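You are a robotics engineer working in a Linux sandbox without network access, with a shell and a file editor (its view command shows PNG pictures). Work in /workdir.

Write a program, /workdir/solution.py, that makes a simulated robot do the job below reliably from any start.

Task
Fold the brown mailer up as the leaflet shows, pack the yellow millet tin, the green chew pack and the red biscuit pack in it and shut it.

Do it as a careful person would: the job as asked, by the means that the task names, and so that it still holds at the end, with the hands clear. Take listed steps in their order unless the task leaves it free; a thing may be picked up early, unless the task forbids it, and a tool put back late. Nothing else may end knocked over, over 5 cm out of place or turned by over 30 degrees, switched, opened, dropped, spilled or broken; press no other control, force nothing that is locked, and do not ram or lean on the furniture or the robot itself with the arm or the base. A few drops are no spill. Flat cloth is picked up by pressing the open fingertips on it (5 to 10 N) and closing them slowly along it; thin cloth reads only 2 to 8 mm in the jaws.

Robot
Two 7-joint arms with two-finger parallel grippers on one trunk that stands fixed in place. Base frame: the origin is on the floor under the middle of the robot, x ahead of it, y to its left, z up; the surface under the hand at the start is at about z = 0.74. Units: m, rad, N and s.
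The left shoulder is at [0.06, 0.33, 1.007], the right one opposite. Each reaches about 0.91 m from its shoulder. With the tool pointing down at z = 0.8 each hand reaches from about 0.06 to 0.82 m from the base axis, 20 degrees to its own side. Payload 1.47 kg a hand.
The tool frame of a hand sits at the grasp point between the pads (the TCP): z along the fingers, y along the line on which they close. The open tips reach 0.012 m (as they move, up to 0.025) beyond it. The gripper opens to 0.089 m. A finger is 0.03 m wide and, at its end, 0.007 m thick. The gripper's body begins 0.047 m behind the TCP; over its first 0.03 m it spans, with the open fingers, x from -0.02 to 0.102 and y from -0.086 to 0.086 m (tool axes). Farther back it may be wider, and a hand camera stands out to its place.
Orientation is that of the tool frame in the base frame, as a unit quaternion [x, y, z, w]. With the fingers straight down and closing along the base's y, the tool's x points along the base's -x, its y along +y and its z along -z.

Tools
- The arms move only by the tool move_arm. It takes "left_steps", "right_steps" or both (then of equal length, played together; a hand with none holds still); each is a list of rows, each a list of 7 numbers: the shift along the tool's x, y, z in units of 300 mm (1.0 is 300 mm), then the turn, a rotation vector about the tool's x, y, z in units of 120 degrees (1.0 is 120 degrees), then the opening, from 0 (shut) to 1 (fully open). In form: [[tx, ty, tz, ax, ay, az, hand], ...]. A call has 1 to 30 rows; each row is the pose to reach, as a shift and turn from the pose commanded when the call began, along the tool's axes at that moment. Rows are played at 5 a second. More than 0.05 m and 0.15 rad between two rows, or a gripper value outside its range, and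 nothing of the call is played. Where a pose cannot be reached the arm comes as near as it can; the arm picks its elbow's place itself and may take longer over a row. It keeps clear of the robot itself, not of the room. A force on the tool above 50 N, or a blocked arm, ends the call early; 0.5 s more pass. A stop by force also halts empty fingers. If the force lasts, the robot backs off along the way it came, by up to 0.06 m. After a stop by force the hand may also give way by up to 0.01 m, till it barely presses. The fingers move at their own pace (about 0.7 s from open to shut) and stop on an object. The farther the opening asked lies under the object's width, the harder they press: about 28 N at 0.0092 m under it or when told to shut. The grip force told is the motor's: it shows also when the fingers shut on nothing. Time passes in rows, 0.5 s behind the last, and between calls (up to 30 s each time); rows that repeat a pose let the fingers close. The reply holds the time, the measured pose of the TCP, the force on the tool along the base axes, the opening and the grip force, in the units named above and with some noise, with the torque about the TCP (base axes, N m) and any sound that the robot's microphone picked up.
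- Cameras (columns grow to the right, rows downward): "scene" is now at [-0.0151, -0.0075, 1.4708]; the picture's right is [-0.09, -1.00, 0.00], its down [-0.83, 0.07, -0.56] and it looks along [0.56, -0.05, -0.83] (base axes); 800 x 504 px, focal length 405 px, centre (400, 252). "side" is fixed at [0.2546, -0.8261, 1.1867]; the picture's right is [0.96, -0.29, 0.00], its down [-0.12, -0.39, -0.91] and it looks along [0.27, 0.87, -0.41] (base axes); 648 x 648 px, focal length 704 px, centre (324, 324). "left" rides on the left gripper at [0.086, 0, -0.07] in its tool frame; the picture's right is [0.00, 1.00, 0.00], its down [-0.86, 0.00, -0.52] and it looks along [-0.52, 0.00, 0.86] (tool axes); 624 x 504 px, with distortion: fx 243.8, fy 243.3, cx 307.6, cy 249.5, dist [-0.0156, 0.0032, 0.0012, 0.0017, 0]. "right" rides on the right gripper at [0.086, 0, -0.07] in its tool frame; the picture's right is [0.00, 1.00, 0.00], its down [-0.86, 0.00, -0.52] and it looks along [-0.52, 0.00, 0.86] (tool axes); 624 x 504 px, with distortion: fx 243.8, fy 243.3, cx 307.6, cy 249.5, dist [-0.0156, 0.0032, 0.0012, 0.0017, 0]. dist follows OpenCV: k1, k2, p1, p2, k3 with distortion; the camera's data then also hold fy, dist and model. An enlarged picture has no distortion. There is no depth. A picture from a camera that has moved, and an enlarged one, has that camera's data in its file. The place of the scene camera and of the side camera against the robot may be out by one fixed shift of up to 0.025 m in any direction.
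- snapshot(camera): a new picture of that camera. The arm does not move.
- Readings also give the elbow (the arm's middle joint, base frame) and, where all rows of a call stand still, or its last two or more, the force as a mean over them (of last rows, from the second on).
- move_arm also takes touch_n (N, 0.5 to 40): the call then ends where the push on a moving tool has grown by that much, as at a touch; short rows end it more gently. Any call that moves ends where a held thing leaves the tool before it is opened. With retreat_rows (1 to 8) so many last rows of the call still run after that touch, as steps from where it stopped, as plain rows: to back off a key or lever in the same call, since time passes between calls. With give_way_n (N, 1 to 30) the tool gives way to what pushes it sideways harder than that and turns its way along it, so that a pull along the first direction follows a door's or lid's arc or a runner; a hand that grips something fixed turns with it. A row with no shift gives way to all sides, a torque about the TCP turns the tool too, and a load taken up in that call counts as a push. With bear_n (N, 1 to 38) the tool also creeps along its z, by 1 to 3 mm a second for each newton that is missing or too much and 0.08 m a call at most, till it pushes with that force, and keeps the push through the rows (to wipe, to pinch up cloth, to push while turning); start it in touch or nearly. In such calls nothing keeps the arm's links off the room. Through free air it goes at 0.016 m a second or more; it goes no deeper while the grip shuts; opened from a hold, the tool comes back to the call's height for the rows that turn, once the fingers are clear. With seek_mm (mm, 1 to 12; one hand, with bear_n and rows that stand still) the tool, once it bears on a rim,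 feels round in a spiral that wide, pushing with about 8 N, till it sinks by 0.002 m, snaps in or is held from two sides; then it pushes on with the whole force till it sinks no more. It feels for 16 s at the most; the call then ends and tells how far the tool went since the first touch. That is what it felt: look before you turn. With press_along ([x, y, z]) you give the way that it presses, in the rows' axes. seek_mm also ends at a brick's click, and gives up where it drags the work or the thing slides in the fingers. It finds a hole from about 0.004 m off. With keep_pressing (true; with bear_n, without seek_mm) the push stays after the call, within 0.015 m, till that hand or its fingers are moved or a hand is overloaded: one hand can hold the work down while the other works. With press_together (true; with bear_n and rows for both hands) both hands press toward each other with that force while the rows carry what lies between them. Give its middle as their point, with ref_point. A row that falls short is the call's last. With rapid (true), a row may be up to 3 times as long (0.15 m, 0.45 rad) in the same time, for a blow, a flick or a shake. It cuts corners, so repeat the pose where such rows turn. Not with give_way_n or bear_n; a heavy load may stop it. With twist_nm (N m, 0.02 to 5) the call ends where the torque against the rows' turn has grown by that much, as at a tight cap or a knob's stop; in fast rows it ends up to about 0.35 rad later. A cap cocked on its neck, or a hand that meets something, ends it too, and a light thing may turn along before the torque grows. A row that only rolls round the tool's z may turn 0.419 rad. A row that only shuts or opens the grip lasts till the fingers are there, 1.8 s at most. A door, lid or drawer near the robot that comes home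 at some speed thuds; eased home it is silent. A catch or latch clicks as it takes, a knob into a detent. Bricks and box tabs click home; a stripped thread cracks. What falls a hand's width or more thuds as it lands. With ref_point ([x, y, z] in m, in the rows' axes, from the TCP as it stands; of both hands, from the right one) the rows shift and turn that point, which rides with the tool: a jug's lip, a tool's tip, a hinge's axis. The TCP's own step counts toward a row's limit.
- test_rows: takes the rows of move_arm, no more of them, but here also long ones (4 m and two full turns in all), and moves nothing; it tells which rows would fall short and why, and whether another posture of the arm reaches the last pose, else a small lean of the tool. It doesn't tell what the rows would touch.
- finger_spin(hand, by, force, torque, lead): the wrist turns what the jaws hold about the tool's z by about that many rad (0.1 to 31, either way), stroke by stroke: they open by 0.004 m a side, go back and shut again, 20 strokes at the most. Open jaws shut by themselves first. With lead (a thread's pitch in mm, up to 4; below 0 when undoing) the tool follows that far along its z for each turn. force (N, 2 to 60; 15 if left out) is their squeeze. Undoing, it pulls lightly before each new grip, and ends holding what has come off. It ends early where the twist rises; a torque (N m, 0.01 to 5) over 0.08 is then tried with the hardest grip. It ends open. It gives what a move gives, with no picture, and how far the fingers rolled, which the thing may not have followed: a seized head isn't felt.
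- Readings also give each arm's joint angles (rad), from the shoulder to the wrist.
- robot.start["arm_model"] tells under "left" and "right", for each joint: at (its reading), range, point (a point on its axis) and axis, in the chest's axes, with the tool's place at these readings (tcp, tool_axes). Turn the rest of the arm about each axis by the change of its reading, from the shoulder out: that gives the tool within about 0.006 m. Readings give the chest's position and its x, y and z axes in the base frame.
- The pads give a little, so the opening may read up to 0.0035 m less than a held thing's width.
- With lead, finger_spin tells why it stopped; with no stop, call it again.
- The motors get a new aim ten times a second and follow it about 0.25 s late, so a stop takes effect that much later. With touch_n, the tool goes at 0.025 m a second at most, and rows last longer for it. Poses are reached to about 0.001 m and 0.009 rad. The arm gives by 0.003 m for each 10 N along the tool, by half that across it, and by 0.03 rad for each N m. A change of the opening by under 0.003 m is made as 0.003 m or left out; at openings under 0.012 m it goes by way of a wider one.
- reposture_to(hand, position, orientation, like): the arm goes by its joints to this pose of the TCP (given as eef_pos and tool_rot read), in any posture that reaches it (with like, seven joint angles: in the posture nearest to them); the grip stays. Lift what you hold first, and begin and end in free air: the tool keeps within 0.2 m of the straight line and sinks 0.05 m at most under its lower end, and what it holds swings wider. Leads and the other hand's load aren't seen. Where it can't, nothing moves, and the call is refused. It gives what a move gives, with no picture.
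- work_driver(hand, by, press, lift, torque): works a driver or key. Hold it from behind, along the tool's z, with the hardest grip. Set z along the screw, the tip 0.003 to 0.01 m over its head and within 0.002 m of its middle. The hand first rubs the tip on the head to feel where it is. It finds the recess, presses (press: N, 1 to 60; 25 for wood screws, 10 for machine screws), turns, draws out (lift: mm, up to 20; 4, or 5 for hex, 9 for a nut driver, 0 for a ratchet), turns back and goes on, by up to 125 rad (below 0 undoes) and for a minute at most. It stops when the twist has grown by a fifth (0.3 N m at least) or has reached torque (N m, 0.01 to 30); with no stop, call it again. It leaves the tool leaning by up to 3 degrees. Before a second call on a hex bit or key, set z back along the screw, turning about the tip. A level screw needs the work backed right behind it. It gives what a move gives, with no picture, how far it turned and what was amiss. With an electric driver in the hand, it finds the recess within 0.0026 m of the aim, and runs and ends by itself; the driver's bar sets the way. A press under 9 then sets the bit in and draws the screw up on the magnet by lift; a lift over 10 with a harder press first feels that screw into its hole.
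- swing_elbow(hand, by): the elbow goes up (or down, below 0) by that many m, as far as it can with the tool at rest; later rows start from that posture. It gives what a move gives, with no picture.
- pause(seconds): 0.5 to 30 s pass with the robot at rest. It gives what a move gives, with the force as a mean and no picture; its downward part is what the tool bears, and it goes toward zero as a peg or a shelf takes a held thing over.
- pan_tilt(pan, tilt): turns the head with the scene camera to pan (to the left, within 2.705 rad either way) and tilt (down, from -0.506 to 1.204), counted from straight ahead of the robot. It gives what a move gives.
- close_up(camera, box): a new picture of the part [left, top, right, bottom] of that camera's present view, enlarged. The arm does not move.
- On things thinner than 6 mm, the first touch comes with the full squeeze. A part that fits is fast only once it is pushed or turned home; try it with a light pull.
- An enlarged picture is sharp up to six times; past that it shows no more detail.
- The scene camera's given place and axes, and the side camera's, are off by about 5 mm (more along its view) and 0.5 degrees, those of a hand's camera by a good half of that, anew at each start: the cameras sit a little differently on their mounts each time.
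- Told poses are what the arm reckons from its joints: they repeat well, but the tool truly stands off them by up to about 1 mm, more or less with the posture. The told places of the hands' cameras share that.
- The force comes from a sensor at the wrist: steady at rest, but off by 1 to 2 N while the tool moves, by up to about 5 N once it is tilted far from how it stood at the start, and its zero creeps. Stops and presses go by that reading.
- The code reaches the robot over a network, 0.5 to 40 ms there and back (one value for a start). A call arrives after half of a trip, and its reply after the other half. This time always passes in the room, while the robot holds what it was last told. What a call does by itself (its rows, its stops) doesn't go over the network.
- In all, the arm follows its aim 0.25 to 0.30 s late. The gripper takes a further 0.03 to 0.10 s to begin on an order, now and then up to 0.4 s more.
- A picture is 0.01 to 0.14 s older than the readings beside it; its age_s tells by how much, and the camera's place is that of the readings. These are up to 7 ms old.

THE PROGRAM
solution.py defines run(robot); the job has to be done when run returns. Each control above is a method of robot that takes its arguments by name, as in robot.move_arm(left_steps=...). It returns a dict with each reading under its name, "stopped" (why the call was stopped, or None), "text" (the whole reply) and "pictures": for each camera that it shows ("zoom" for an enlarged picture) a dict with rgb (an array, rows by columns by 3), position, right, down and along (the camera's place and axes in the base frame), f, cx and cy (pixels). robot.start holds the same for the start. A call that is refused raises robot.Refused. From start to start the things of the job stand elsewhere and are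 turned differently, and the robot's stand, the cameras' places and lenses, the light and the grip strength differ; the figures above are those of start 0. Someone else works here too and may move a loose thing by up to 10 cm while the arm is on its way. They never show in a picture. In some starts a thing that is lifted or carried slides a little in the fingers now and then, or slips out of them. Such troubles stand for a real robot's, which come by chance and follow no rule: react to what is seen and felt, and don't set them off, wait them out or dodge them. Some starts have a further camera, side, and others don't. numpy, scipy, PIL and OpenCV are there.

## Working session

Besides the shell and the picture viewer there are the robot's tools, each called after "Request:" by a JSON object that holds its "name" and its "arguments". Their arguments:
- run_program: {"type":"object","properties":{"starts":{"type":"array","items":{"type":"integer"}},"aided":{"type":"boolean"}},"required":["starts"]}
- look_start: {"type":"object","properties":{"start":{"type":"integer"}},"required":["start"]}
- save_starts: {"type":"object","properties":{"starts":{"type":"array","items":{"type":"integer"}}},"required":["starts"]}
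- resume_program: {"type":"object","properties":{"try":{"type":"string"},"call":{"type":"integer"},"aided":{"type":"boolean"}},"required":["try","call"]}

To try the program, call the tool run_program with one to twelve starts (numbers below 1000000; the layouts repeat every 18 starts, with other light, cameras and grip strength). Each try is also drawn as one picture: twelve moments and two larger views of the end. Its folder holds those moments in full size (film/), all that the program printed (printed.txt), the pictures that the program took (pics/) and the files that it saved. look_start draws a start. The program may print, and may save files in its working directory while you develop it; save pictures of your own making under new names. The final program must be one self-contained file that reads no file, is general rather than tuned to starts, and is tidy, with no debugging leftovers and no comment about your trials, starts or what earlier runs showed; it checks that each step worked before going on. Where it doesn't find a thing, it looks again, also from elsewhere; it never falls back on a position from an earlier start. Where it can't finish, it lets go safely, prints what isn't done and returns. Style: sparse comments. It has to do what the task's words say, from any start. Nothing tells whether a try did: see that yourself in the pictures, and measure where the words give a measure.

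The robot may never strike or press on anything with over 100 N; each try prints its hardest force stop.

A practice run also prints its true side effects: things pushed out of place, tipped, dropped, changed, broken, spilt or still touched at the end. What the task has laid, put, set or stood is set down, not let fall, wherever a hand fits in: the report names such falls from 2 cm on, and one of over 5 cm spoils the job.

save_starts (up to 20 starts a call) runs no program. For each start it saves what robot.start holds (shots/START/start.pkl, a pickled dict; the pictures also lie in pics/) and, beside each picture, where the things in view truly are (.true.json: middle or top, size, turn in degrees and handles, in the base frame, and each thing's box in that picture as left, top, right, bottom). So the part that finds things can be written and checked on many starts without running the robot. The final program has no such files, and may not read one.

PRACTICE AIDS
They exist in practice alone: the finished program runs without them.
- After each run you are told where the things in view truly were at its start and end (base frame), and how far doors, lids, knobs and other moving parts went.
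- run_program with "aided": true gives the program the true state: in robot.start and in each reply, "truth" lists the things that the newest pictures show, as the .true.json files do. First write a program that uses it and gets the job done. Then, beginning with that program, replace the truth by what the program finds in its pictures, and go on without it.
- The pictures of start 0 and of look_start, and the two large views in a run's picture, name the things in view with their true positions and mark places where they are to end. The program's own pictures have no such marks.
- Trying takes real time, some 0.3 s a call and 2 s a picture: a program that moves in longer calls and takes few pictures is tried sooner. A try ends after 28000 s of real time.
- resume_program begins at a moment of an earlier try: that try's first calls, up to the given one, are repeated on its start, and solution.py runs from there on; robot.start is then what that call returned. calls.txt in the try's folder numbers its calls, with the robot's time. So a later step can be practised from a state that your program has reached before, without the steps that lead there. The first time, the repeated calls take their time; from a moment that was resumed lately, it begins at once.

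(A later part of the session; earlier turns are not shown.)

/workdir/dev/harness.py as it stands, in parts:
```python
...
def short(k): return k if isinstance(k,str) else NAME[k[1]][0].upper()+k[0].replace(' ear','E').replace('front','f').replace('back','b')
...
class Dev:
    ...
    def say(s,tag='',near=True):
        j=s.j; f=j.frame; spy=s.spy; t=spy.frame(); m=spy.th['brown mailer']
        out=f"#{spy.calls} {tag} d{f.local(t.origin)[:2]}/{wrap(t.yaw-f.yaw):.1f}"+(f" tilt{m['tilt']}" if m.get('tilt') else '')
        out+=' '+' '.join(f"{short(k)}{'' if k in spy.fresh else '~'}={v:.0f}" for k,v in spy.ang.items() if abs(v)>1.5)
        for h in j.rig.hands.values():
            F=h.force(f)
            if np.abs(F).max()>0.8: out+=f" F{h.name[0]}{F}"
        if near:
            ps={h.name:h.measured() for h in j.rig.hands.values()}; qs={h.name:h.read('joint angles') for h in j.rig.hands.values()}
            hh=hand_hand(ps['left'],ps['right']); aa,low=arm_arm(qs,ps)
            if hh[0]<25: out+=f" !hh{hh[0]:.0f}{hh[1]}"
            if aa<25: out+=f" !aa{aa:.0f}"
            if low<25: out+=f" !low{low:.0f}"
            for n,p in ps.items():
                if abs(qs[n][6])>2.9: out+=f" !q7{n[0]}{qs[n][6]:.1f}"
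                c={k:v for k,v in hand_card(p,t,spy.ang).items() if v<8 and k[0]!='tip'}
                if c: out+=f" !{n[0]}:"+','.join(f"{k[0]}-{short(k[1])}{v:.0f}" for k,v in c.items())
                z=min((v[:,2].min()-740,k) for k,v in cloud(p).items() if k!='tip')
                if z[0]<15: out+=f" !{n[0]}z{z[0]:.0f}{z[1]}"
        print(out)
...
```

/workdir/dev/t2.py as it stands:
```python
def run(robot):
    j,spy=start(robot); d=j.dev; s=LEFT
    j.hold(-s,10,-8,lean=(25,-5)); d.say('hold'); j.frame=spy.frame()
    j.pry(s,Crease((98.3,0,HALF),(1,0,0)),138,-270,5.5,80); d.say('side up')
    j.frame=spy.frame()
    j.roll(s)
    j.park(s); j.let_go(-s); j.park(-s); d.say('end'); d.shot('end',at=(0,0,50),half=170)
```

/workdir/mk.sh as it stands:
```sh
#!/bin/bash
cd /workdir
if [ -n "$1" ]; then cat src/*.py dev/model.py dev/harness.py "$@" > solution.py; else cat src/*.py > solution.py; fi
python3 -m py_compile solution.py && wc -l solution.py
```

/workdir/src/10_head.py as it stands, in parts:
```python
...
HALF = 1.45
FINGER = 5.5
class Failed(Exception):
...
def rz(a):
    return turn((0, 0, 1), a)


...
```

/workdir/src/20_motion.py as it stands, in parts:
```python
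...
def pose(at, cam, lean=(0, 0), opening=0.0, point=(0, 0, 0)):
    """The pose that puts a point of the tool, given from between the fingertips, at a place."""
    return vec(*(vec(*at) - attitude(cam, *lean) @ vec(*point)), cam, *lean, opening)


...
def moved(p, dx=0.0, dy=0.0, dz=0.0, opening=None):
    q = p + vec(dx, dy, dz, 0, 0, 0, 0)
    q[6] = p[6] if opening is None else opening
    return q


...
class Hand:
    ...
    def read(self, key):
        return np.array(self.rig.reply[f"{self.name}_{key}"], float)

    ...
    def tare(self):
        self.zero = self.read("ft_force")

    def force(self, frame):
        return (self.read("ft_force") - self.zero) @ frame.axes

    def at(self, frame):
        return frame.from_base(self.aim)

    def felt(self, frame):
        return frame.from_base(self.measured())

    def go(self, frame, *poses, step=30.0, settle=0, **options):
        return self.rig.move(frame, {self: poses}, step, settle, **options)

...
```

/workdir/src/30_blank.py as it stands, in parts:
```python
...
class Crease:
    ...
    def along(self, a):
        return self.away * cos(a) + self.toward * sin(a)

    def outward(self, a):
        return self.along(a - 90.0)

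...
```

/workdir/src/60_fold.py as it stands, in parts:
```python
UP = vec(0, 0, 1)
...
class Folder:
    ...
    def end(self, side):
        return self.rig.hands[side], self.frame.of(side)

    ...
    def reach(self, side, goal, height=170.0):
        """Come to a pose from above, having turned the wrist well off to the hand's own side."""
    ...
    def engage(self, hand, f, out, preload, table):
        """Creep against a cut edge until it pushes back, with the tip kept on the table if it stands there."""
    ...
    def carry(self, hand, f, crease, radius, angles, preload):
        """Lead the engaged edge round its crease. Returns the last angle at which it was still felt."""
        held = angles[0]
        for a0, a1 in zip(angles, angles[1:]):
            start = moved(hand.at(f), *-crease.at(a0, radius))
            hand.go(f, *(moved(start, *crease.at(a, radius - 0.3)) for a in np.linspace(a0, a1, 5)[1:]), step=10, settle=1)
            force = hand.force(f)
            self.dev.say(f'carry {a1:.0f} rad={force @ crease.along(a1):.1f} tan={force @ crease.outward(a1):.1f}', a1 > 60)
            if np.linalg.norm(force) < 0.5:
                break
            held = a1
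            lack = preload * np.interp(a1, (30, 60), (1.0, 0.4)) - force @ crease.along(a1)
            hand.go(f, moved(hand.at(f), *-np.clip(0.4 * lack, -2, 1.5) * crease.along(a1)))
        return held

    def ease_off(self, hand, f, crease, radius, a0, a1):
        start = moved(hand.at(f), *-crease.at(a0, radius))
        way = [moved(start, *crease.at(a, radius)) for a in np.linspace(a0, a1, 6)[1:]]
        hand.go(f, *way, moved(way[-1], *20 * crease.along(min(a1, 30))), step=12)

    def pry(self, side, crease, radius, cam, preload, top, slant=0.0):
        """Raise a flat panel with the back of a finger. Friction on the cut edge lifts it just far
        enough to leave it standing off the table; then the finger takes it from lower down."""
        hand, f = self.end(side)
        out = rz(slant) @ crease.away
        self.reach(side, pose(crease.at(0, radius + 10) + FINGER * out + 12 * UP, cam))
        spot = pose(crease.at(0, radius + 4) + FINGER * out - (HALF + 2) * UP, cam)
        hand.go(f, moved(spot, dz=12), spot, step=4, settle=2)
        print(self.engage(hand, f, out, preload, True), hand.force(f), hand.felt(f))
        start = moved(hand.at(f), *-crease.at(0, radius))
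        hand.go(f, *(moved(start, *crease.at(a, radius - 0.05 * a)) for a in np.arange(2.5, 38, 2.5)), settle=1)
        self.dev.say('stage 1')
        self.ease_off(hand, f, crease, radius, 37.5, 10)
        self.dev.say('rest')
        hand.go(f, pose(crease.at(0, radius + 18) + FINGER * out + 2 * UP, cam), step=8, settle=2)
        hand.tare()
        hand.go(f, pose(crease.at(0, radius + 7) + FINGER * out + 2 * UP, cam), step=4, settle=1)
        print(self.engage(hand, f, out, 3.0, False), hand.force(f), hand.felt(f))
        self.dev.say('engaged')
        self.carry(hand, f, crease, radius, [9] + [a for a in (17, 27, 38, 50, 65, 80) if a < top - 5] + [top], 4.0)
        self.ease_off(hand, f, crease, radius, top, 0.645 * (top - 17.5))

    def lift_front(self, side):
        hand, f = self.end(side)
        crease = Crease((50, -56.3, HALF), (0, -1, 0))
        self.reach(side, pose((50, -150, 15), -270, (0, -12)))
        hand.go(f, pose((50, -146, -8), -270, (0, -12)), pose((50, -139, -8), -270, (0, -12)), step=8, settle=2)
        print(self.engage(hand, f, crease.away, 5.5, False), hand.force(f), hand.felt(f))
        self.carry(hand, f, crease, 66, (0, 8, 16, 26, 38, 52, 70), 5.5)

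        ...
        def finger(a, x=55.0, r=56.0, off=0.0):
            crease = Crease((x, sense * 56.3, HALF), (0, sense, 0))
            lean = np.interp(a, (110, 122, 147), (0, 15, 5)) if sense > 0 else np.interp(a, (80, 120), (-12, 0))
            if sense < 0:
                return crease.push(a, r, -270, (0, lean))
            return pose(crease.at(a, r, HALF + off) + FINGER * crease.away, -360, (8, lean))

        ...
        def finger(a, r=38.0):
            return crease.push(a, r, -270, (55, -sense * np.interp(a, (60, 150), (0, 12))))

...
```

```bash
cd /workdir; for f in dev/e3.py dev/e4.py dev/e5.py; do echo "== $f"; cat $f; done; for r in 005 006 007 010 011; do echo "== $r"; head -c 1500 runs/${r}_*/printed.txt; done
```

```text
== dev/e3.py
def run(robot):
    g=Ex(robot)
    X,Y=240,-110
    def probe(R,o,pt,tag):
        g.go(right=g.P((X,Y,25),R,o,pt=pt))
        g.go(right=g.P((X,Y,10),R,o,pt=pt))
        g.go(right=g.P((X,Y,-6),R,o,pt=pt),opts=dict(touch_n=2),step=0.002)
        p,Rm=g.cmd['right']
        g.play({'right':[(p-[0,0,0.001],Rm,o)]*2})
        p,Rm=g.meas('right'); w=g.last['right_width']
        q=p+Rm@(np.array(pt)/1000+[0,0,reach(w/0.0889)])
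        print(tag,round((q[2]-0.74)*1000,2),g.force('right'),w)
        g.go(right=g.P((X,Y,25),R,o,pt=pt))
    g.go(right=g.P((X,Y,100),ori(180),1))
    for lean in (0,5,10,20,30,45):
        probe(ori(180,-90,lean),1,(0,-44.45,0) if (ori(180,-90,30)[2,1]>0) else (0,44.45,0),f'open lean{lean}')
    for lean in (0,10,20,30,45):
        probe(ori(180,-90,lean),0,(0,0,0),f'shut lean{lean}')
    for lean in (10,20,30,45):
        probe(ori(180,0,lean),0,(0,0,0),f'shut xlean{lean}')
== dev/e4.py
def run(robot):
    g=Ex(robot)
    RL=ori(180,140,25)
    X=30; H=(20,20); o=0.3; w=o*44.45
    R=ori(180,-90,9); pt=(0,w*np.sign(-R[2,1]),0)
    def arc(a,r,off=0): 
        a=np.radians(a); return (X,-56.3-r*np.cos(a)-off*np.sin(a),1.45+r*np.sin(a)-off*np.cos(a))
    def rt(a):
        F=g.M.T@g.force('right'); a=np.radians(a); return f'rad{-F[1]*np.cos(a)+F[2]*np.sin(a):.1f} tan{-F[1]*np.sin(a)-F[2]*np.cos(a):.1f}'
    g.go(left=g.P((-50,0,200),ori(0),0));g.go(left=g.P((-50,0,200),ori(90),0));g.go(left=g.P((*H,100),RL,0),right=g.P((X,-135,100),R,o,pt=pt))
    g.go(left=g.P((*H,15),RL,0,low=True),right=g.P((X,-130,15),R,o,pt=pt)); g.say('pre')
    for z in (0,-4,-8,-12,-16,-20):
        g.go(left=g.P((H[0],H[1]-(3-z)*0.3,z),RL,0,low=True),step=0.005); g.say(f'hold{z}',['left'])
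        if g.force('left')[2]>27: break
    g.go(right=g.P((X,-126,1.3),R,o,pt=pt),step=0.005)
    for r in np.arange(64,50,-1.5):
        g.go(right=g.P(arc(0,r,0.2),R,o,pt=pt),step=0.005)
        if (g.M.T@g.force('right'))[1]<-9: break
    g.say(f'edge {r}')
    for a in (3,6,10,15,20,30,40,50):
        g.go(right=g.P(arc(a,r,0.2+a/15),R,o,pt=pt),step=0.003); g.say(f'lift{a} {rt(a)}',[])
    g.shot(); g.say('shot')
    for a in (60,70,80,90,70,50,30,110,120,100,80,60):
        if a==110: g.go(left=g.P((*H,40),RL,0)); g.go(left=g.P((-60,45,40),RL,0)); g.go(left=g.P((-60,45,-8),RL,0,low=True),step=0.01)
        R=ori(180,-90,(90-a)*0.5-10)
        g.go(right=g.P(arc(a,r-5,1.5),R,o,pt=pt),step=0.01); g.say(f'push{a} {rt(a)}',[])
    g.shot(); g.say('shot')
== dev/e5.py
def run(robot):
    g=Ex(robot)
    RL=ori(180,150,35)
    X=30; H=(25,20)
    g.go(left=g.P((-50,0,200),ori(0),0));g.go(left=g.P((-50,0,200),ori(90),0))
    g.go(left=g.P((*H,100),RL,0),right=g.P((X,-145,100),ori(-90),0))
    g.go(left=g.P((*H,15),RL,0,low=True))
    g.go(left=g.P((H[0],H[1],0),RL,0,low=True),step=0.005)
    g.servo('left',(0,3,28),6); g.say('hold',['left']); print(g.M.T@(g.cmd['left'][0]-g.meas('left')[0])*1000)
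    def arc(a,r,off=0): 
        a=np.radians(a); return (X,-56.3-r*np.cos(a)-off*np.sin(a),1.45+r*np.sin(a)-off*np.cos(a))
    def rt(a):
        F=g.F('right'); a=np.radians(a); return np.array([-F[1]*np.cos(a)+F[2]*np.sin(a),-F[1]*np.sin(a)-F[2]*np.cos(a)]).round(1)
    for name,R,o,d in (('pad',ori(180,-90,5),0.55,(0,-0.55*44.45)),('back',ori(180),0,(0,5.5)),('narrow',ori(-90),0,(15,0))):
        pt=(d[0]*np.sign(R[1,0]),d[1]*np.sign(R[1,1]),0)
        off=1.45 if name!="pad" else 1.0
        g.go(right=g.P((X,-130,30),R,o,pt=pt))
        g.go(right=g.P(arc(0,70,off),R,o,pt=pt),step=0.01); g.say(name+' down',['right'])
        r=63
        for k in range(4):
            g.go(right=g.P(arc(0,r,off),R,o,pt=pt),step=0.003); r-=(8-rt(0)[0])*0.4
        g.say(name+f' in {r:.1f}',['right'])
        for a in (2,4,6,8,10,13,16,20,25,30):
            g.go(right=g.P(arc(a,r,off),R,o,pt=pt),step=0.003); g.note(g.last); f=rt(a); an=g.th['brown mailer front wall']['now']
            print(a,round(r,1),f,an,g.tip('right')[2].round(1),end='; ')
            if f[0]<1: break
            r-=(8-f[0])*0.3
        print()
        g.go(right=g.P((X,-140,30),R,o,pt=pt)); g.say('off',[])
        if name=='narrow': break
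        g.go(right=g.P((X,-115,60),R,0));g.go(right=g.P((X,-112,1),R,0),step=0.01);g.go(right=g.P((X,-115,40),R,0)); g.say('flat',[])
== 005
hold l:[-68.8   0.8   4.2] F[-3.3 -2.3 12.2] r:[  59.9 -144.8   15.6] F[-0.  -0.2 -0.1] {} [1. 1. 1.] -80.0 0 
z2 r:[  59.8 -144.6    1.7] F[-0.2  0.   0.1] {} [1. 1. 1.] -80.0 0 
z1 r:[  59.9 -144.7    0.9] F[0.1 0.2 0.1] {} [1. 1. 1.] -80.0 0 
z0 r:[  59.6 -144.9    0.2] F[ 0.2 -0.1  0.8] {} [1. 1. 1.] -80.0 0 
z-1 r:[  59.6 -144.9    0.1] F[ 0.6 -0.7  3. ] {} [1. 1. 1.] -80.0 0 
z0.8 r:[  59.6 -145.     1.1] F[ 0.2 -0.  -0.1] {} [1. 1. 1.] -80.0 0 
y-141.0 r:[  60.4 -141.1    1.4] F[ 0.2 -0.  -0.2] {} [1. 1. 1.] -80.0 0 
y-140.0 r:[  60.5 -140.2    1.3] F[ 0.2 -0.   0. ] {} [1. 1. 1.] -80.0 0 
y-139.0 r:[  60.7 -139.4    1.2] F[-0.1  0.1  0.1] {} [1. 1. 1.] -80.0 0 
y-138.0 r:[  60.4 -138.4    1.2] F[ 0.1  0.1 -0.1] {} [1. 1. 1.] -80.0 0 
y-137.0 r:[  59.8 -137.3    1.2] F[ 0.2 -0.2 -0.1] {} [1. 1. 1.] -80.0 0 
y-136.0 r:[  59.8 -136.6    0.9] F[-0.1 -0.5 -0.3] {} [1. 1. 1.] -80.0 0 
y-135.0 r:[  60.2 -135.8    1. ] F[ 0.6 -2.6  0.7] {} [1. 2. 1.] -80.0 0 
y-134.0 r:[  60.  -135.2    0.9] F[ 0.9 -2.8  0.3] {} [1. 2. 1.] -80.0 0 
y-133.0 r:[  60.4 -134.5    0.5] F[ 0.6 -3.3  0.5] {} [2. 3. 1.] -80.0 0 
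y-132.0 r:[  60.2 -134.1    0.3] F[ 1.4 -3.6  0.9] {} [2. 3. 1.] -79.0 0 
y-131.0 r:[  60.6 -132.7    0.2] F[ 1.2 -3.6  0.8] {} [2. 4. 1.] -79.0 0 
edge l:[-68.3   2.    4.2] F[-1.8  0.2 10.9] r:[  60.6 -132.7    0.2] F[ 1.2 -3.6  0.8] {} [2. 4. 1.] -79.0 0 
lift5 l:[-68.2   2.2   4.2] F[-1.4  0.5 10.7] r:[  60.4 -131.8    5.1] F[-0.1 -2.1 -0.7] {'front': 3} [2. 4. 1.] -79.0 == 006
hold l:[46.5 41.9  5.6] F[-2.6 -1.6  9.1] r:[  45.  -144.8   15. ] F[0.2 0.2 0.2] {} [0. 0. 1.] -80.0 0 
edge l:[46.  45.1  5.8] F[-0.3  2.8  7.5] r:[  44.9 -129.9    0.4] F[ 0.2 -6.3  0.9] {} [0. 7. 2.] -80.0 0 
lift3 r:[  45.1 -129.6    3. ] F[ 0.2 -5.9 -0.5] {} [0. 7. 2.] -80.0 1 
lift6 r:[  45.4 -129.7    6. ] F[ 0.2 -5.5 -0.7] {} [0. 7. 3.] -80.0 2 
lift10 r:[  45.5 -129.5   10.6] F[ 0.2 -5.6 -0.7] {'back': 3} [0. 8. 4.] -80.0 3 
lift15 r:[  45.5 -128.2   16.1] F[ 0.3 -6.8 -0.5] {'front': 2, 'back': 4} [0. 8. 6.] -80.0 4 
lift20 r:[  45.9 -127.1   21.5] F[ 0.4 -7.5 -0.4] {'front': 3, 'back': 6} [1. 9. 7.] -80.0 6 
lift30 r:[  45.9 -123.7   31.2] F[ 0.  -8.9  0. ] {'front': 5, 'back': 8} [-0. 11. 10.] -80.0 8 
lift40 r:[  45.5 -117.2   39.5] F[  0.3 -10.2   0.5] {'front': 8, 'back': 10} [-0. 15. 11.] -80.0 10 
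lift50 r:[  45.9 -109.6   47.3] F[  0.2 -11.5   0.6] {'front': 13, 'back': 10} [-0. 20. 12.] -79.0 10 
lift60 r:[ 45.2 -94.   55.8] F[-0.1 -0.4 -0.4] {'front': 8} [-0. 21.  1.] -80.0 0 
shot l:[45.2 46.1  5.7] F[-2.6  3.1  8.4] r:[ 45.2 -94.   55.8] F[-0.1 -0.4 -0.4] {'front': 8} [-0. 21.  1.] -80.0 0 
== 007
pre l:[-19.9 -15.1  18.4] F[-0.4 -0.   0.5] r:[  45.2 -144.9   14.9] F[-0.  -0.1  0.1] {} [0. 0. 1.] -80.0 0 
hold l:[-19.1 -14.1   4.1] F[-6.1 -3.7 18.9] r:[  45.1 -145.2   15.1] F[0.1 0.1 0.1] {} [0. 0. 1.] -80.0 0 
edge l:[-18.7 -12.7   4.2] F[-4.4 -1.  17.5] r:[  46.3 -134.2    0.2] F[ 2.9 -8.   3.7] {} [1. 3. 1.] -80.0 0 
lift3 r:[  46.6 -133.6    2.7] F[ 2.  -5.4 -0.8] {'front': 2} [1. 3. 1.] -80.0 0 
lift6 r:[  46.5 -133.1    5.8] F[ 2.4 -5.1 -1.1] {'front': 5} [1. 3. 1.] -79.0 0 
lift10 r:[  45.1 -129.6   11.6] F[-0.1 -0.1 -0.1] {} [1. 3. 1.] -79.0 0 
lift15 r:[  44.8 -128.7   17.5] F[ 0.   0.  -0.3] {} [1. 3. 1.] -79.0 0 
lift20 r:[  45.5 -126.9   21.8] F[-0.  -0.1 -0.2] {} [1. 3. 1.] -79.0 0 
lift30 r:[  45.5 -122.2   32.6] F[-0.  -0.2 -0.2] {} [1. 4. 1.] -79.0 0 
lift40 r:[  45.7 -115.5   42.2] F[-0.1  0.   0. ] {} [1. 4. 1.] -79.0 0 
lift50 r:[  45.4 -107.2   50.3] F[-0.  -0.1  0. ] {} [1. 4. 1.] -79.0 0 
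lift60 r:[ 45.2 -98.5  56. ] F[-0.1  0.1 -0.2] {} [1. 4. 1.] -79.0 0 
shot l:[-18.2 -12.    4. ] F[-3.8 -0.3 17. ] r:[ 45.2 -98.5  56. ] F[-0.1  0.1 -0.2] {} [1. 4. 1.] -79.0 0 
== 010
pre l:[20.1 19.6 21.7] F[-0.6  0.1  0.4] r:[  30.4 -117.3   17. ] F[-0.2 -0.1  0.2] {} [0. 0. 1.] -80.0 0 
hold0 l:[20.3 19.9  7.5] F[-0.7 -0.2  1.7] {} [0. 0. 1.] -80.0 0 
hold-4 l:[20.2 19.9  6.9] F[-1.3  0.2  6.8] {} [0. 0. 1.] -80.0 0 
hold-8 l:[20.3 20.   6.6] F[-4.3 -1.1 13.5] {} [0. 0. 1.] -80.0 0 
hold-12 l:[20.3 20.   6.5] F[-6.2 -2.6 20.6] {} [0. 0. 1.] -80.0 0 
hold-16 l:[20.4 19.9  6.4] F[-7.4 -3.4 25.8] {} [0. 0. 1.] -80.0 0 
hold-20 l:[20.4 19.9  6.4] F[-9.3 -4.7 32.3] {} [0. 0. 1.] -80.0 0 
edge 50.5 l:[20.6 20.2  6.4] F[-8.5 -4.  31.8] r:[ 29.1 -95.    5.9] F[-0.4 -3.   4.2] {} [0. 0. 1.] -80.0 0 
lift3 rad0.2 tan-0.5 {} [0. 0. 1.] -80.0 0 
lift6 rad0.1 tan0.1 {} [0. 0. 1.] -80.0 0 
lift10 rad0.0 tan-0.1 {} [0. 1. 1.] -80.0 0 
lift15 rad0.2 tan0.3 {} [0. 1. 1.] -80.0 0 
lift20 rad0.2 tan-0.1 {} [1. 1. 1.] -80.0 0 
lift30 rad0.2 tan0.1 {} [1. 1. 1.] -80.0 0 
lift40 rad-0.2 tan-0.0 {} [1. 1. 1.] -80.0 0 
lift50 rad0.1 tan0.1 {} [1. 1. 1.] -80.0 0 
shot l:[20.8 20.3  6.4] F[-8.3 -3.9 31.7] r:[ 30.3 -78.7  40.3] F[-0.1 -0.1  0. ] {} [1. 1. 1.] -80.0 0 
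push60 rad-0.1 tan0.1 {} [1. 1. 1.] -80.0 0 
push70 rad-0.1 tan-0.0 {} [1. 1. 1.] -80.0 0 
push80 rad-0.2 tan0.0 {} [1. 1. 1.] -80.0 0 
push90 rad8.3 tan12.2 {} [1. 1. 1.] -80.0 0 
push70 rad-0.2 tan-0.2 {} [1. 1. 1.] -80.0 0 
push50 rad0.1 tan-0.1 {} [1. 1. 1.] -80.0 0 
push30 rad-0.1 tan-0.0 {} [1. 1. 1.] -80.0 0 
push110 rad-0.4 tan0.1 {} [ 1. -1.  1.] -80.0 0 
push120 rad-0.5 tan-0.0 {} [ 1. -0.  1.] -80.0 0 
pu== 011
hold l:[20.3  9.   5.1] F[-9.9 -7.2 29.4] {} [0. 0. 1.] -80.0 0 
narrow down r:[  30.4 -141.8    0. ] F[-0.1  0.2  0.3] {} [0. 0. 1.] -80.0 0 
narrow in r:[  30.5 -135.5    0.2] F[ 1.4 -7.4  3.3] {} [1. 2. 1.] -80.0 0 
narrow uprad0.2 tan0.0 r:[  30.  -130.1   15. ] F[-0.1 -0.2  0. ] {} [2. 3. 1.] -80.0 0 
narrow waitrad0.1 tan0.2 r:[  30.1 -130.2   14.9] F[-0.  -0.2 -0.2] {} [2. 3. 1.] -80.0 0 
off {} [2. 3. 1.] -80.0 0 
flat {} [2. 3. 1.] -80.0 0 
back down r:[  29.6 -132.4    0.1] F[-0.1 -0.2  0.2] {} [2. 3. 1.] -80.0 0 
back in r:[  29.9 -125.4    0.3] F[-0.2 -5.9  2.4] {} [2. 3. 1.] -80.0 0 
back uprad-0.0 tan0.2 r:[  30.2 -120.4   14.1] F[ 0.1 -0.  -0.2] {} [2. 3. 1.] -80.0 0 
back waitrad-0.1 tan0.2 r:[  30.  -120.7   14.3] F[ 0.   0.1 -0.2] {} [2. 3. 1.] -80.0 0 
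off {} [2. 3. 1.] -80.0 0 
flat {} [2. 3. 1.] -80.0 0 
pad down r:[ 30.5 -95.9   2.8] F[ 0.2  0.1 -0.2] {} [2. 3. 1.] -80.0 0 
pad in r:[ 30.4 -87.6   2.4] F[ 0.7 -3.6  0.4] {} [2. 3. 1.] -80.0 0 
pad uprad0.1 tan0.4 r:[ 30.5 -84.2  17.8] F[ 0.1 -0.2 -0.4] {} [2. 3. 1.] -80.0 0 
pad waitrad0.1 tan0.2 r:[ 30.2 -84.1  17.5] F[ 0.1 -0.1 -0.2] {} [2. 3. 1.] -80.0 0 
off {} [2. 3. 1.] -80.0 0 
```

```bash
cd /workdir; cat runs/024_start0/calls.txt | sed -n '172,195p' | cut -c1-200; grep -n "True\|False" runs/02[0-3]_start0/printed.txt | cut -c1-200 | head -40; cat dev/model.py
```

```text
172 336.1 s close_up
173 337.1 s move_arm
174 339.6 s reposture_to
175 343.3 s move_arm
176 344.6 s move_arm
177 345.8 s move_arm
178 346.8 s move_arm
179 347.7 s move_arm
180 348.7 s move_arm
181 351.2 s reposture_to
182 354.1 s move_arm
183 356.1 s move_arm
184 357.4 s move_arm
185 358.8 s move_arm
186 360.1 s move_arm
187 361.2 s move_arm
188 365.0 s move_arm
189 368.0 s move_arm
190 369.6 s move_arm
191 370.9 s move_arm
192 372.1 s move_arm
193 373.2 s move_arm
194 374.4 s move_arm
195 375.5 s move_arm
runs/021_start0/printed.txt:1:0 5 24 (28, 0) -360 10 F0 [ 1.1 -9.4  3.2] z 2.7 ok True #10  d[-0.3  1.6]/0.8 front=11 Fr[ 1.6 -8.7 -1.5] Fl[-0.   1.9 21.4]
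runs/021_start0/printed.txt:2:0 5 24 (28, 0) -360 10 F0 [ 1.2 -8.7  3.3] z 2.7 ok True #22  d[0.2 2. ]/0.7 front=12 Fr[ 1.6 -7.9 -1.9] Fl[-1.4  0.1 21.8]
runs/021_start0/printed.txt:3:0 5 24 (28, 5) -350 10 F0 [ 1.2 -9.1  3.4] z 2.5 ok True #34  d[-0.1  2.6]/0.9  Fl[-1.5 -0.  22.1]
runs/021_start0/printed.txt:4:0 5 24 (28, 5) -350 10 F0 [ 1.1 -9.1  2.9] z 2.5 ok True #48  d[0.1 2. ]/0.8  Fl[-0.4  0.2 24.2]
runs/021_start0/printed.txt:6:0 5 24 (28, 5) -350 10 F0 [-0.2  0.1  0.2] z 3.0 ok True #61  d[-0.5  2.3]/0.9  Fl[-0.7  0.   1.1]
runs/021_start0/printed.txt:7:15 5 24 (28, 0) -360 10 F0 [ 1.  -8.8  5.1] z 2.4 ok True #74  d[0.  1.6]/0.8  Fl[ 0.7  0.7 21.7]
runs/021_start0/printed.txt:8:15 5 24 (28, 0) -360 10 F0 [ 0.  -8.2  4.6] z 2.6 ok True #86  d[0.6 2.3]/1.2 front=11 Fr[ 1.6 -7.2 -1.5] Fl[-0.8  0.8 21.8]
runs/021_start0/printed.txt:9:0 30 24 (28, 0) -360 10 F0 [-0.6 -8.6  4.6] z 2.4 ok True #99  d[0.7 1.7]/0.8 front=11 Fr[ 1.2 -7.6 -1.9] Fl[ 0.6  2.5 21.8]
runs/021_start0/printed.txt:10:0 30 24 (28, 0) -360 10 F0 [  0.7 -10.    6. ] z 2.5 ok True #113  d[0. 1.]/0.6 front=11 Fr[ 0.3 -8.2 -1.6] Fl[ 0.5  1.4 22.2]
runs/021_start0/printed.txt:11:0 5 24 (28, 0) -360 7 F0 [-1.3 -6.7  3.8] z 2.8 ok True #125  d[0. 1.]/0.5  Fl[ 0.  -0.3 20.9]
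runs/021_start0/printed.txt:12:0 5 24 (28, 0) -360 7 F0 [-0.2 -6.5  3.4] z 2.6 ok True #137  d[0.4 0.7]/0.6 front=12 Fr[ 0.2 -6.4 -2. ] Fl[-1.2 -0.1 21.1]
runs/021_start0/printed.txt:13:0 5 16 (28, 0) -360 7 F0 [-0.2 -7.3  4.5] z 2.5 ok True #150  d[0.1 1.2]/0.6  Fl[ 0.4  0.5 14.5]
runs/021_start0/printed.txt:15:0 5 30 (28, 5) -350 10 F0 [  0.3 -10.3   5.8] z 2.6 ok False #163  d[0. 1.]/0.4  Fl[-1.3 -1.1  2.9]
runs/021_start0/printed.txt:16:0 5 30 (28, 0) -360 10 F0 [ 0.2 -8.9  2.4] z 2.4 ok True #175  d[0.1 0.6]/0.2 front=12 Fr[ 0.2 -9.5 -1.6] Fl[-0.2 -0.7 27.8]
runs/022_start0/printed.txt:5:True [ 0.4 -5.2  0.2] [  50.4 -135.2   -8.4 -270.1   -0.1  -11.9    0. ]
runs/022_start0/printed.txt:20:True [1.4 6.9 1.7] [ 121.1  219.7    0.  -379.3    0.1   -0.6    0. ]
runs/022_start0/printed.txt:23:True [-0.3  3.6  0.5] [ 121.6  225.8    4.8 -379.     0.2   -0.3    0. ]
runs/023_start0/printed.txt:2:True [0.8 6.1 2. ] [ 120.9  220.7   -0.1 -379.3   -0.1   -0.6    0. ]
runs/023_start0/printed.txt:5:True [1.5 2.2 0.1] [ 122.2  226.3    4.  -379.1   -0.    -0.2    0. ]
import numpy as np
from scipy.spatial.transform import Rotation as _R
_AM={'left':{'at':[0.75032,-0.27838,-0.09966,2.03418,-0.02793,1.38492,-2.48133],'point':[[0.06,0.33,0.0],[0.06,0.33,0.0],[0.0011,0.3849,0.2817],[0.0414,0.3545,0.2961],[0.32,0.1411,0.3088],[0.32,0.1411,0.3088],[0.38,0.0946,0.2118]],'axis':[[0.0,0.0,-1.0],[0.6819,0.7314,0.0],[0.201,-0.1874,-0.9615],[0.6086,0.793,-0.0273],[-0.7765,0.6023,0.1851],[0.6129,0.7901,0.0002],[0.0002,-0.0003,1.0]],'tcp':[0.38,0.0946,0.062]},
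'right':{'at':[1.32296,-0.70337,-0.73688,2.12564,-0.44942,1.57603,-2.42653],'point':[[0.06,-0.33,0.0],[0.06,-0.33,0.0],[0.0135,-0.5137,0.2234],[0.055,-0.4936,0.2486],[0.3354,-0.2947,0.3202],[0.3354,-0.2947,0.3202],[0.3928,-0.2449,0.2232]],'axis':[[0.0,0.0,1.0],[-0.9695,0.2452,0.0],[-0.1586,-0.6271,0.7626],[-0.5923,0.6784,0.4347],[0.755,0.6557,0.0054],[-0.6557,0.755,0.0003],[-0.0001,0.0003,-1.0]],'tcp':[0.3927,-0.2448,0.0735]}}
def fk(h,q):
    m=_AM[h]; R=np.eye(3); t=np.zeros(3); P=[]; A=[]
    for i in range(7):
        p=np.array(m['point'][i])*1000+[0,0,1007]; a=np.array(m['axis'][i]); a=a/np.linalg.norm(a)
        P.append(R@p+t); A.append(R@a)
        Ri=_R.from_rotvec(a*(q[i]-m['at'][i])).as_matrix(); t=t+R@(p-Ri@p); R=R@Ri
    return np.array(P),np.array(A),R@(np.array(m['tcp'])*1000+[0,0,1007])+t,R@np.diag([-1.,1,-1])
def capsules(h,q):
    P,A,tcp,R=fk(h,q); f=A[4]*np.sign(A[4]@(P[4]-P[3])); w=P[6]-R[:,2]*97
    return [(P[3],P[4]-f*170,55),(P[4]-f*170,P[4],50),(P[4]-A[5]*35,P[4]+A[5]*35,48),(P[4],w,42),(w,P[6],42),(P[1],P[2],65)]
def _box(x0,x1,y0,y1,z0,z1,x2=None,d=4.):
    n=lambda a,b:np.linspace(a,b,max(2,int(abs(b-a)/d)+2))
    X,Y,Z=np.meshgrid(n(x0,x1),n(y0,y1),n(z0,z1),indexing='ij'); m=np.ones(X.shape,bool); m[1:-1,1:-1,1:-1]=False
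    if x2: X=X*(x2+(1-x2)*(Z-z0)/(z1-z0))
    return np.stack([X[m],Y[m],Z[m]],1)
def _bar(a,b,r,hx):
    a,b=np.array(a,float),np.array(b,float); L=np.linalg.norm(b-a); u=(b-a)/L; v=np.array([-u[1],u[0]])
    B=_box(-hx,hx,-r,r,-r*0.7,L+r*0.7); yz=a+B[:,1:2]*v+B[:,2:3]*u
    return np.c_[B[:,0],yz]
_cache={}
def hand_cloud(o):
    k=int(round(o))
    if k not in _cache:
        w=k/2; t=np.sqrt(55**2-(w-9)**2)-29.9; parts={}
        tips=[];fing=[]
        for s in (1,-1):
            tips.append(_box(-15,15,w,w+6,t-40,t,d=3)*[1,s,1]); tips.append(_box(-8,8,w+6,w+13,t-40,t-10,d=3)*[1,s,1])
            ko=np.array([w+26,t-61]); d=ko-[35,-91]; d/=np.linalg.norm(d); el=np.array([35,-91])+d*46+np.array([d[1],-d[0]])*20
            fing+= [b*[1,s,1] for b in (_bar((w+11,t-46),ko,6,8),_bar((w+11,t-46),(20,-76),6,14),_bar(ko,el,6,6),_bar(el,(35,-91),6,6))]
        parts['tip']=np.vstack(tips); parts['link']=np.vstack(fing)
        parts['body']=np.vstack([_box(-25,25,-52,52,-150,-47,38/25,6),_box(-57,-34,-18,18,-121,-83,d=6)])
        parts['cam']=np.vstack([_box(76,106,-13,13,-100,-64,d=6),np.linspace((35,0,-128),(85,0,-92),12)])
        a=np.linspace(0,6.28,30); parts['wrist']=np.array([(39*np.cos(b),39*np.sin(b),z) for b in a for z in np.arange(-250,-145,10)])
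        _cache[k]=parts
    return _cache[k]
from scipy.spatial import cKDTree
def cloud(p):
    c,R=Rig.tcp(p); return {k:v@R.T+c for k,v in hand_cloud(max(p[6],0)).items()}
def hand_hand(p,q):
    A,B=cloud(p),cloud(q); T=cKDTree(np.vstack(list(B.values())))
    return min((T.query(v)[0].min(),k) for k,v in A.items())
def _seg(P,a,b):
    t=np.clip((P-a)@(b-a)/max((b-a)@(b-a),1e-9),0,1); return np.linalg.norm(P-a-t[:,None]*(b-a),axis=1)
def arm_arm(qs,ps):
    C={h:capsules(h,qs[h]) for h in qs}; best=1e9; low=1e9
    for h,o in (('left','right'),('right','left')):
        H=np.vstack(list(cloud(ps[o]).values()))
        for a,b,r in C[h]:
            best=min(best,_seg(H,a,b).min()-r); low=min(low,min(a[2],b[2])-r-740)
            for c,d,s in C[o]: best=min(best,_seg(np.linspace(c,d,12),a,b).min()-r-s)
    return best,low
def hand_card(p,frame,angles):
    out={}; C={k:frame.of(RIGHT).local(v) for k,v in cloud(p).items()}
    for name,(R,t) in placements(angles).items():
        poly=np.array(PANELS[name][3],float); a=poly; b=np.roll(poly,-1,0)
        for k,v in C.items():
            L=(v-t)@R; near=np.abs(L[:,2]-HALF)<30
            if not near.any(): continue
            L=L[near]; e=b-a; D=L[:,None,:2]-a; u=np.clip((D*e).sum(2)/(e*e).sum(1),0,1); d=np.linalg.norm(D-u[...,None]*e,axis=2).min(1)
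            cr=((a[:,1]>L[:,None,1])!=(b[:,1]>L[:,None,1]))&(L[:,None,0]<a[:,0]+(L[:,None,1]-a[:,1])*e[:,0]/np.where(e[:,1]==0,1e-9,e[:,1]))
            d[cr.sum(1)%2==1]=0
            m=np.hypot(d,np.maximum(np.abs(L[:,2]-HALF)-HALF,0)).min()
            if m<20: out[(k,name)]=round(float(m),1)
    return out
```

```bash
cd /workdir
python3 - <<'E'
import re
s=open('src/60_fold.py').read()
a=s.index("    def pry("); b=s.index("    def lift_front(")
s=s[:a]+'''    def pry(self, side, crease, radius, cam, preload, top, slant=0.0):
        """Raise a flat panel with the back of a finger. Friction on the cut edge lifts it just far
        enough to leave it standing off the table; then the finger takes it from lower down."""
        hand, f = self.end(side)
        out = rz(slant) @ crease.away

        def beside(gap, z):
            return pose(crease.at(0, radius + gap) + FINGER * out + (z - HALF) * UP, cam)

        self.reach(side, beside(10, 14))
        for attempt in range(5):
            hand.go(f, beside(4, 10), beside(4, -1), step=4, settle=2)
            print(self.engage(hand, f, out, preload + attempt, True), hand.force(f), hand.felt(f))
            held = self.carry(hand, f, crease, radius, (0, 1, 2.5, 6, 14, 25, 37), preload + attempt)
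            self.ease_off(hand, f, crease, radius, held, min(held, 10))
            self.dev.say('rest')
            hand.go(f, beside(18, 3.5), step=8, settle=2)
            hand.tare()
            if held > 30:
                break
        hand.go(f, beside(7, 3.5), step=4, settle=1)
        print(self.engage(hand, f, out, 3.0, False), hand.force(f), hand.felt(f))
        self.dev.say('engaged')
        held = self.carry(hand, f, crease, radius, [9] + [a for a in (17, 27, 38, 50, 65, 80) if a < top - 5] + [top], 4.0)
        if held < top:
            raise Failed("lost the edge")
        self.ease_off(hand, f, crease, radius, top, 0.645 * (top - 17.5))

'''+s[b:]
s=s.replace('''            if np.linalg.norm(force) < 0.5:
                break
''','''            if np.linalg.norm(force) < 0.7:
                hand.go(f, moved(hand.at(f), *(25 * crease.away + 5 * UP)), step=8)
                return 0.0
''')
s=s.replace("self.dev.say(f'carry {a1:.0f} rad={force @ crease.along(a1):.1f} tan={force @ crease.outward(a1):.1f}', a1 > 60)","print(f'carry {a1:.0f} rad={force @ crease.along(a1):.1f} tan={force @ crease.outward(a1):.1f}', hand.felt(f)[:3])")
open('src/60_fold.py','w').write(s)
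s=open('dev/harness.py').read()
s=s.replace("""out+=' '+' '.join(f"{short(k)}{'' if k in spy.fresh else '~'}={v:.0f}" for k,v in spy.ang.items() if abs(v)>1.5)""","""old=getattr(s,'old',{}); ch={k:v for k,v in spy.ang.items() if abs(v-old.get(k,0))>1.0 or tag.startswith('CHECK') and abs(v)>1.5}; s.old={**old,**ch}
        out+=' '+' '.join(f"{short(k)}={v:.0f}" for k,v in ch.items())""")
open('dev/harness.py','w').write(s)
E
./mk.sh dev/t2.py
```

```text
622 solution.py
```

Request:
{"name": "resume_program", "arguments": {"try": "023_start0", "call": 172, "aided": true}}

```text
start 0: the program crashed; ended at 457 s after 87 calls; force stops 0; side effects: treat mailer is still touched; picture: runs/025_start0/film.png
truly, at the start (base frame, m): brown mailer middle [0.453, -0.07, 0.741], turned -69.0 degrees; yellow millet tin middle [0.6, 0.274, 0.748], turned 97.0 degrees; brown mailer inside top [0.457, -0.068, 0.743], turned -69.0 degrees; green chew pack middle [0.386, -0.354, 0.748], turned 30.0 degrees; red biscuit pack middle [0.571, -0.404, 0.748], turned -151.0 degrees; brown mailer left wall top middle [0.393, 0.087, 0.741], turned to 0.0 degrees (shut 90.0, open 0.0); brown mailer left inner wall middle [0.38, 0.12, 0.741], turned to 0.0 degrees (shut 90.0, open 0.0); brown mailer left outer wall middle [0.406, 0.053, 0.741], turned to -0.0 degrees (shut 90.0, open 0.0); brown mailer right front ear middle [0.414, -0.213, 0.741], turned to -0.0 degrees (shut 90.0, open 0.0); brown mailer left front ear middle [0.328, 0.011, 0.741], turned to -0.0 degrees (shut 90.0, open 0.0); brown mailer left back ear middle [0.493, 0.074, 0.741], turned to 0.0 degrees (shut 90.0, open 0.0); brown mailer right outer wall middle [0.501, -0.192, 0.741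], turned to -0.0 degrees (shut 90.0, open 0.0); brown mailer right wall top middle [0.514, -0.226, 0.741], turned to 0.0 degrees (shut 90.0, open 0.0); brown mailer right inner wall middle [0.527, -0.26, 0.741], turned to 0.0 degrees (shut 90.0, open 0.0); brown mailer front wall middle [0.37, -0.102, 0.741], turned to 0.0 degrees (shut 90.0, open 0.0); brown mailer left lid wing middle [0.579, 0.098, 0.741], turned to 0.0 degrees (shut 90.0, open 0.0)
truly, at the end (base frame, m): brown mailer middle [0.477, -0.011, 0.741], turned -87.0 degrees; yellow millet tin middle [0.6, 0.274, 0.748], turned 97.0 degrees; brown mailer inside top [0.481, -0.011, 0.743], turned -87.0 degrees; green chew pack middle [0.386, -0.354, 0.748], turned 30.0 degrees; red biscuit pack middle [0.571, -0.404, 0.748], turned -151.0 degrees; brown mailer front wall middle [0.405, -0.015, 0.77], turned to 61.1 degrees (shut 90.0, open 0.0); brown mailer back wall middle [0.548, -0.008, 0.771], turned to 63.6 degrees (shut 90.0, open 0.0); brown mailer right front ear middle [0.432, -0.114, 0.781], turned to 78.4 degrees (shut 90.0, open 0.0); brown mailer left inner wall middle [0.467, 0.192, 0.744], turned to -1.6 degrees (shut 90.0, open 0.0); brown mailer right back ear middle [0.531, -0.111, 0.781], turned to 73.5 degrees (shut 90.0, open 0.0); brown mailer right outer wall middle [0.484, -0.143, 0.741], turned to 0.0 degrees (shut 90.0, open 0.0); brown mailer left wall top middle [0.469, 0.156, 0.742], turned to 5.0 degrees (shut 90.0, open 0.0); brown mailer left front ear middle [0.422, 0.084, 0.781], turned to 82.7 degrees (shut 90.0, open 0.0); brown mailer left back ear middle [0.521, 0.091, 0.781], turned to 78.4 degrees (shut 90.0, open 0.0); brown mailer left outer wall middle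 [0.471, 0.12, 0.742], turned to 0.1 degrees (shut 90.0, open 0.0); brown mailer lid middle [0.587, -0.006, 0.85], turned to 0.8 degrees (shut 90.0, open 0.0)
truly, parts that move: brown mailer left wall top turns from 90 (shut) to 0 (open) degrees: 0 at the start, -0.5 to 21.9 on the way, 5 at the end; brown mailer left inner wall turns from 90 (shut) to 0 (open) degrees: 0 at the start, -1.6 to 14.6 on the way, -1.6 at the end; brown mailer left outer wall turns from 90 (shut) to 0 (open) degrees: -0 at the start, -0 to 12.8 on the way, 0.1 at the end; brown mailer right front ear turns from 90 (shut) to 0 (open) degrees: -0 at the start, -0 to 78.5 on the way, 78.4 at the end; brown mailer left front ear turns from 90 (shut) to 0 (open) degrees: -0 at the start, -0 to 82.8 on the way, 82.7 at the end; brown mailer left back ear turns from 90 (shut) to 0 (open) degrees: 0 at the start, 0 to 78.5 on the way, 78.4 at the end; brown mailer right outer wall turns from 90 (shut) to 0 (open) degrees: -0 at the start, -0 to -0 on the way, 0 at the end; brown mailer right wall top turns from 90 (shut) to 0 (open) degrees: 0 at the start, 0 to 0.2 on the way, 0.2 at the end
#7 hold d[-0.3  1.1]/-0.2 Rwing=34 Lwing=1 RfE=78 RbE=74 LfE=83 LbE=78 front=61 back=64 Fr[ 0.1 -1.  17.1]
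True [5.7 0.5 3.4] [ 241.2    0.1   -0.1 -270.2   -0.2   -0.     0. ]
carry 1 rad=5.2 tan=-0.0 [241.2  -0.1   0.5]
carry 2 rad=5.7 tan=0.4 [240.8  -0.1   3.7]
carry 6 rad=4.7 tan=0.4 [240.2  -0.2  12.5]
carry 14 rad=3.6 tan=0.5 [235.5  -0.3  32. ]
carry 25 rad=3.6 tan=0.9 [225.5  -0.3  56.3]
carry 37 rad=-0.1 tan=0.3 [208.   -0.4  81.5]
#28 rest d[0.1 0.4]/-0.2  Fr[ 0.5 -1.1 17.5]
True [ 6.9 -2.   4.5] [ 240.9   -0.    -0.3 -270.3   -0.5    0.1    0. ]
carry 1 rad=6.4 tan=0.3 [240.8  -0.   -0.2]
carry 2 rad=7.7 tan=0.5 [240.3  -0.2   4.2]
carry 6 rad=5.8 tan=0.6 [239.4  -0.   13.1]
carry 14 rad=4.4 tan=0.5 [234.5   0.1  32.7]
carry 25 rad=3.4 tan=0.9 [223.8  -0.2  56.5]
carry 37 rad=-0.3 tan=0.2 [205.2  -0.5  81.2]
#49 rest d[0.4 0.3]/0.1 Linner=-2 Ltop=2 Fr[ 0.7 -0.9 17.5]
True [ 8.9 -0.6  5. ] [ 240.8   -0.4   -0.1 -270.4   -0.5    0.1    0. ]
carry 1 rad=8.0 tan=0.1 [240.5  -0.4   1. ]
carry 2 rad=8.0 tan=0.2 [240.   -0.5   4.3]
carry 6 rad=7.6 tan=0.3 [238.8  -0.5  12.2]
carry 14 rad=4.6 tan=0.7 [233.2  -0.6  31.8]
carry 25 rad=3.4 tan=0.8 [221.9  -1.3  56.3]
carry 37 rad=-0.6 tan=0.4 [203.7  -0.6  81.1]
#71 rest d[0.8 0.2]/-0.0 Ltop=4 Fr[ 1.5 -0.8 17.5]
True [2.5 0.4 0.1] [ 240.2    0.     3.4 -270.    -0.1   -0.     0. ]
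#81 engaged d[0.8 0.2]/-0.0  Fr[ 1.1 -0.8 17.4] Fl[-2.5  0.4  0.1]
carry 17 rad=4.3 tan=0.7 [236.4   0.   22.7]
carry 27 rad=3.8 tan=0.8 [227.1  -0.3  44.5]
carry 38 rad=-0.3 tan=0.2 [211.4  -0.3  66.7]
Traceback (most recent call last):
  File "solution.py", line 619, in run
    j.pry(s,Crease((98.3,0,HALF),(1,0,0)),138,-270,5.5,80); d.say('side up')
    ~~~~~^^^^^^^^^^^^^^^^^^^^^^^^^^^^^^^^^^^^^^^^^^^^^^^^^
  File "solution.py", line 369, in pry
    raise Failed("lost the edge")
<run_path>.Failed: lost the edge
```

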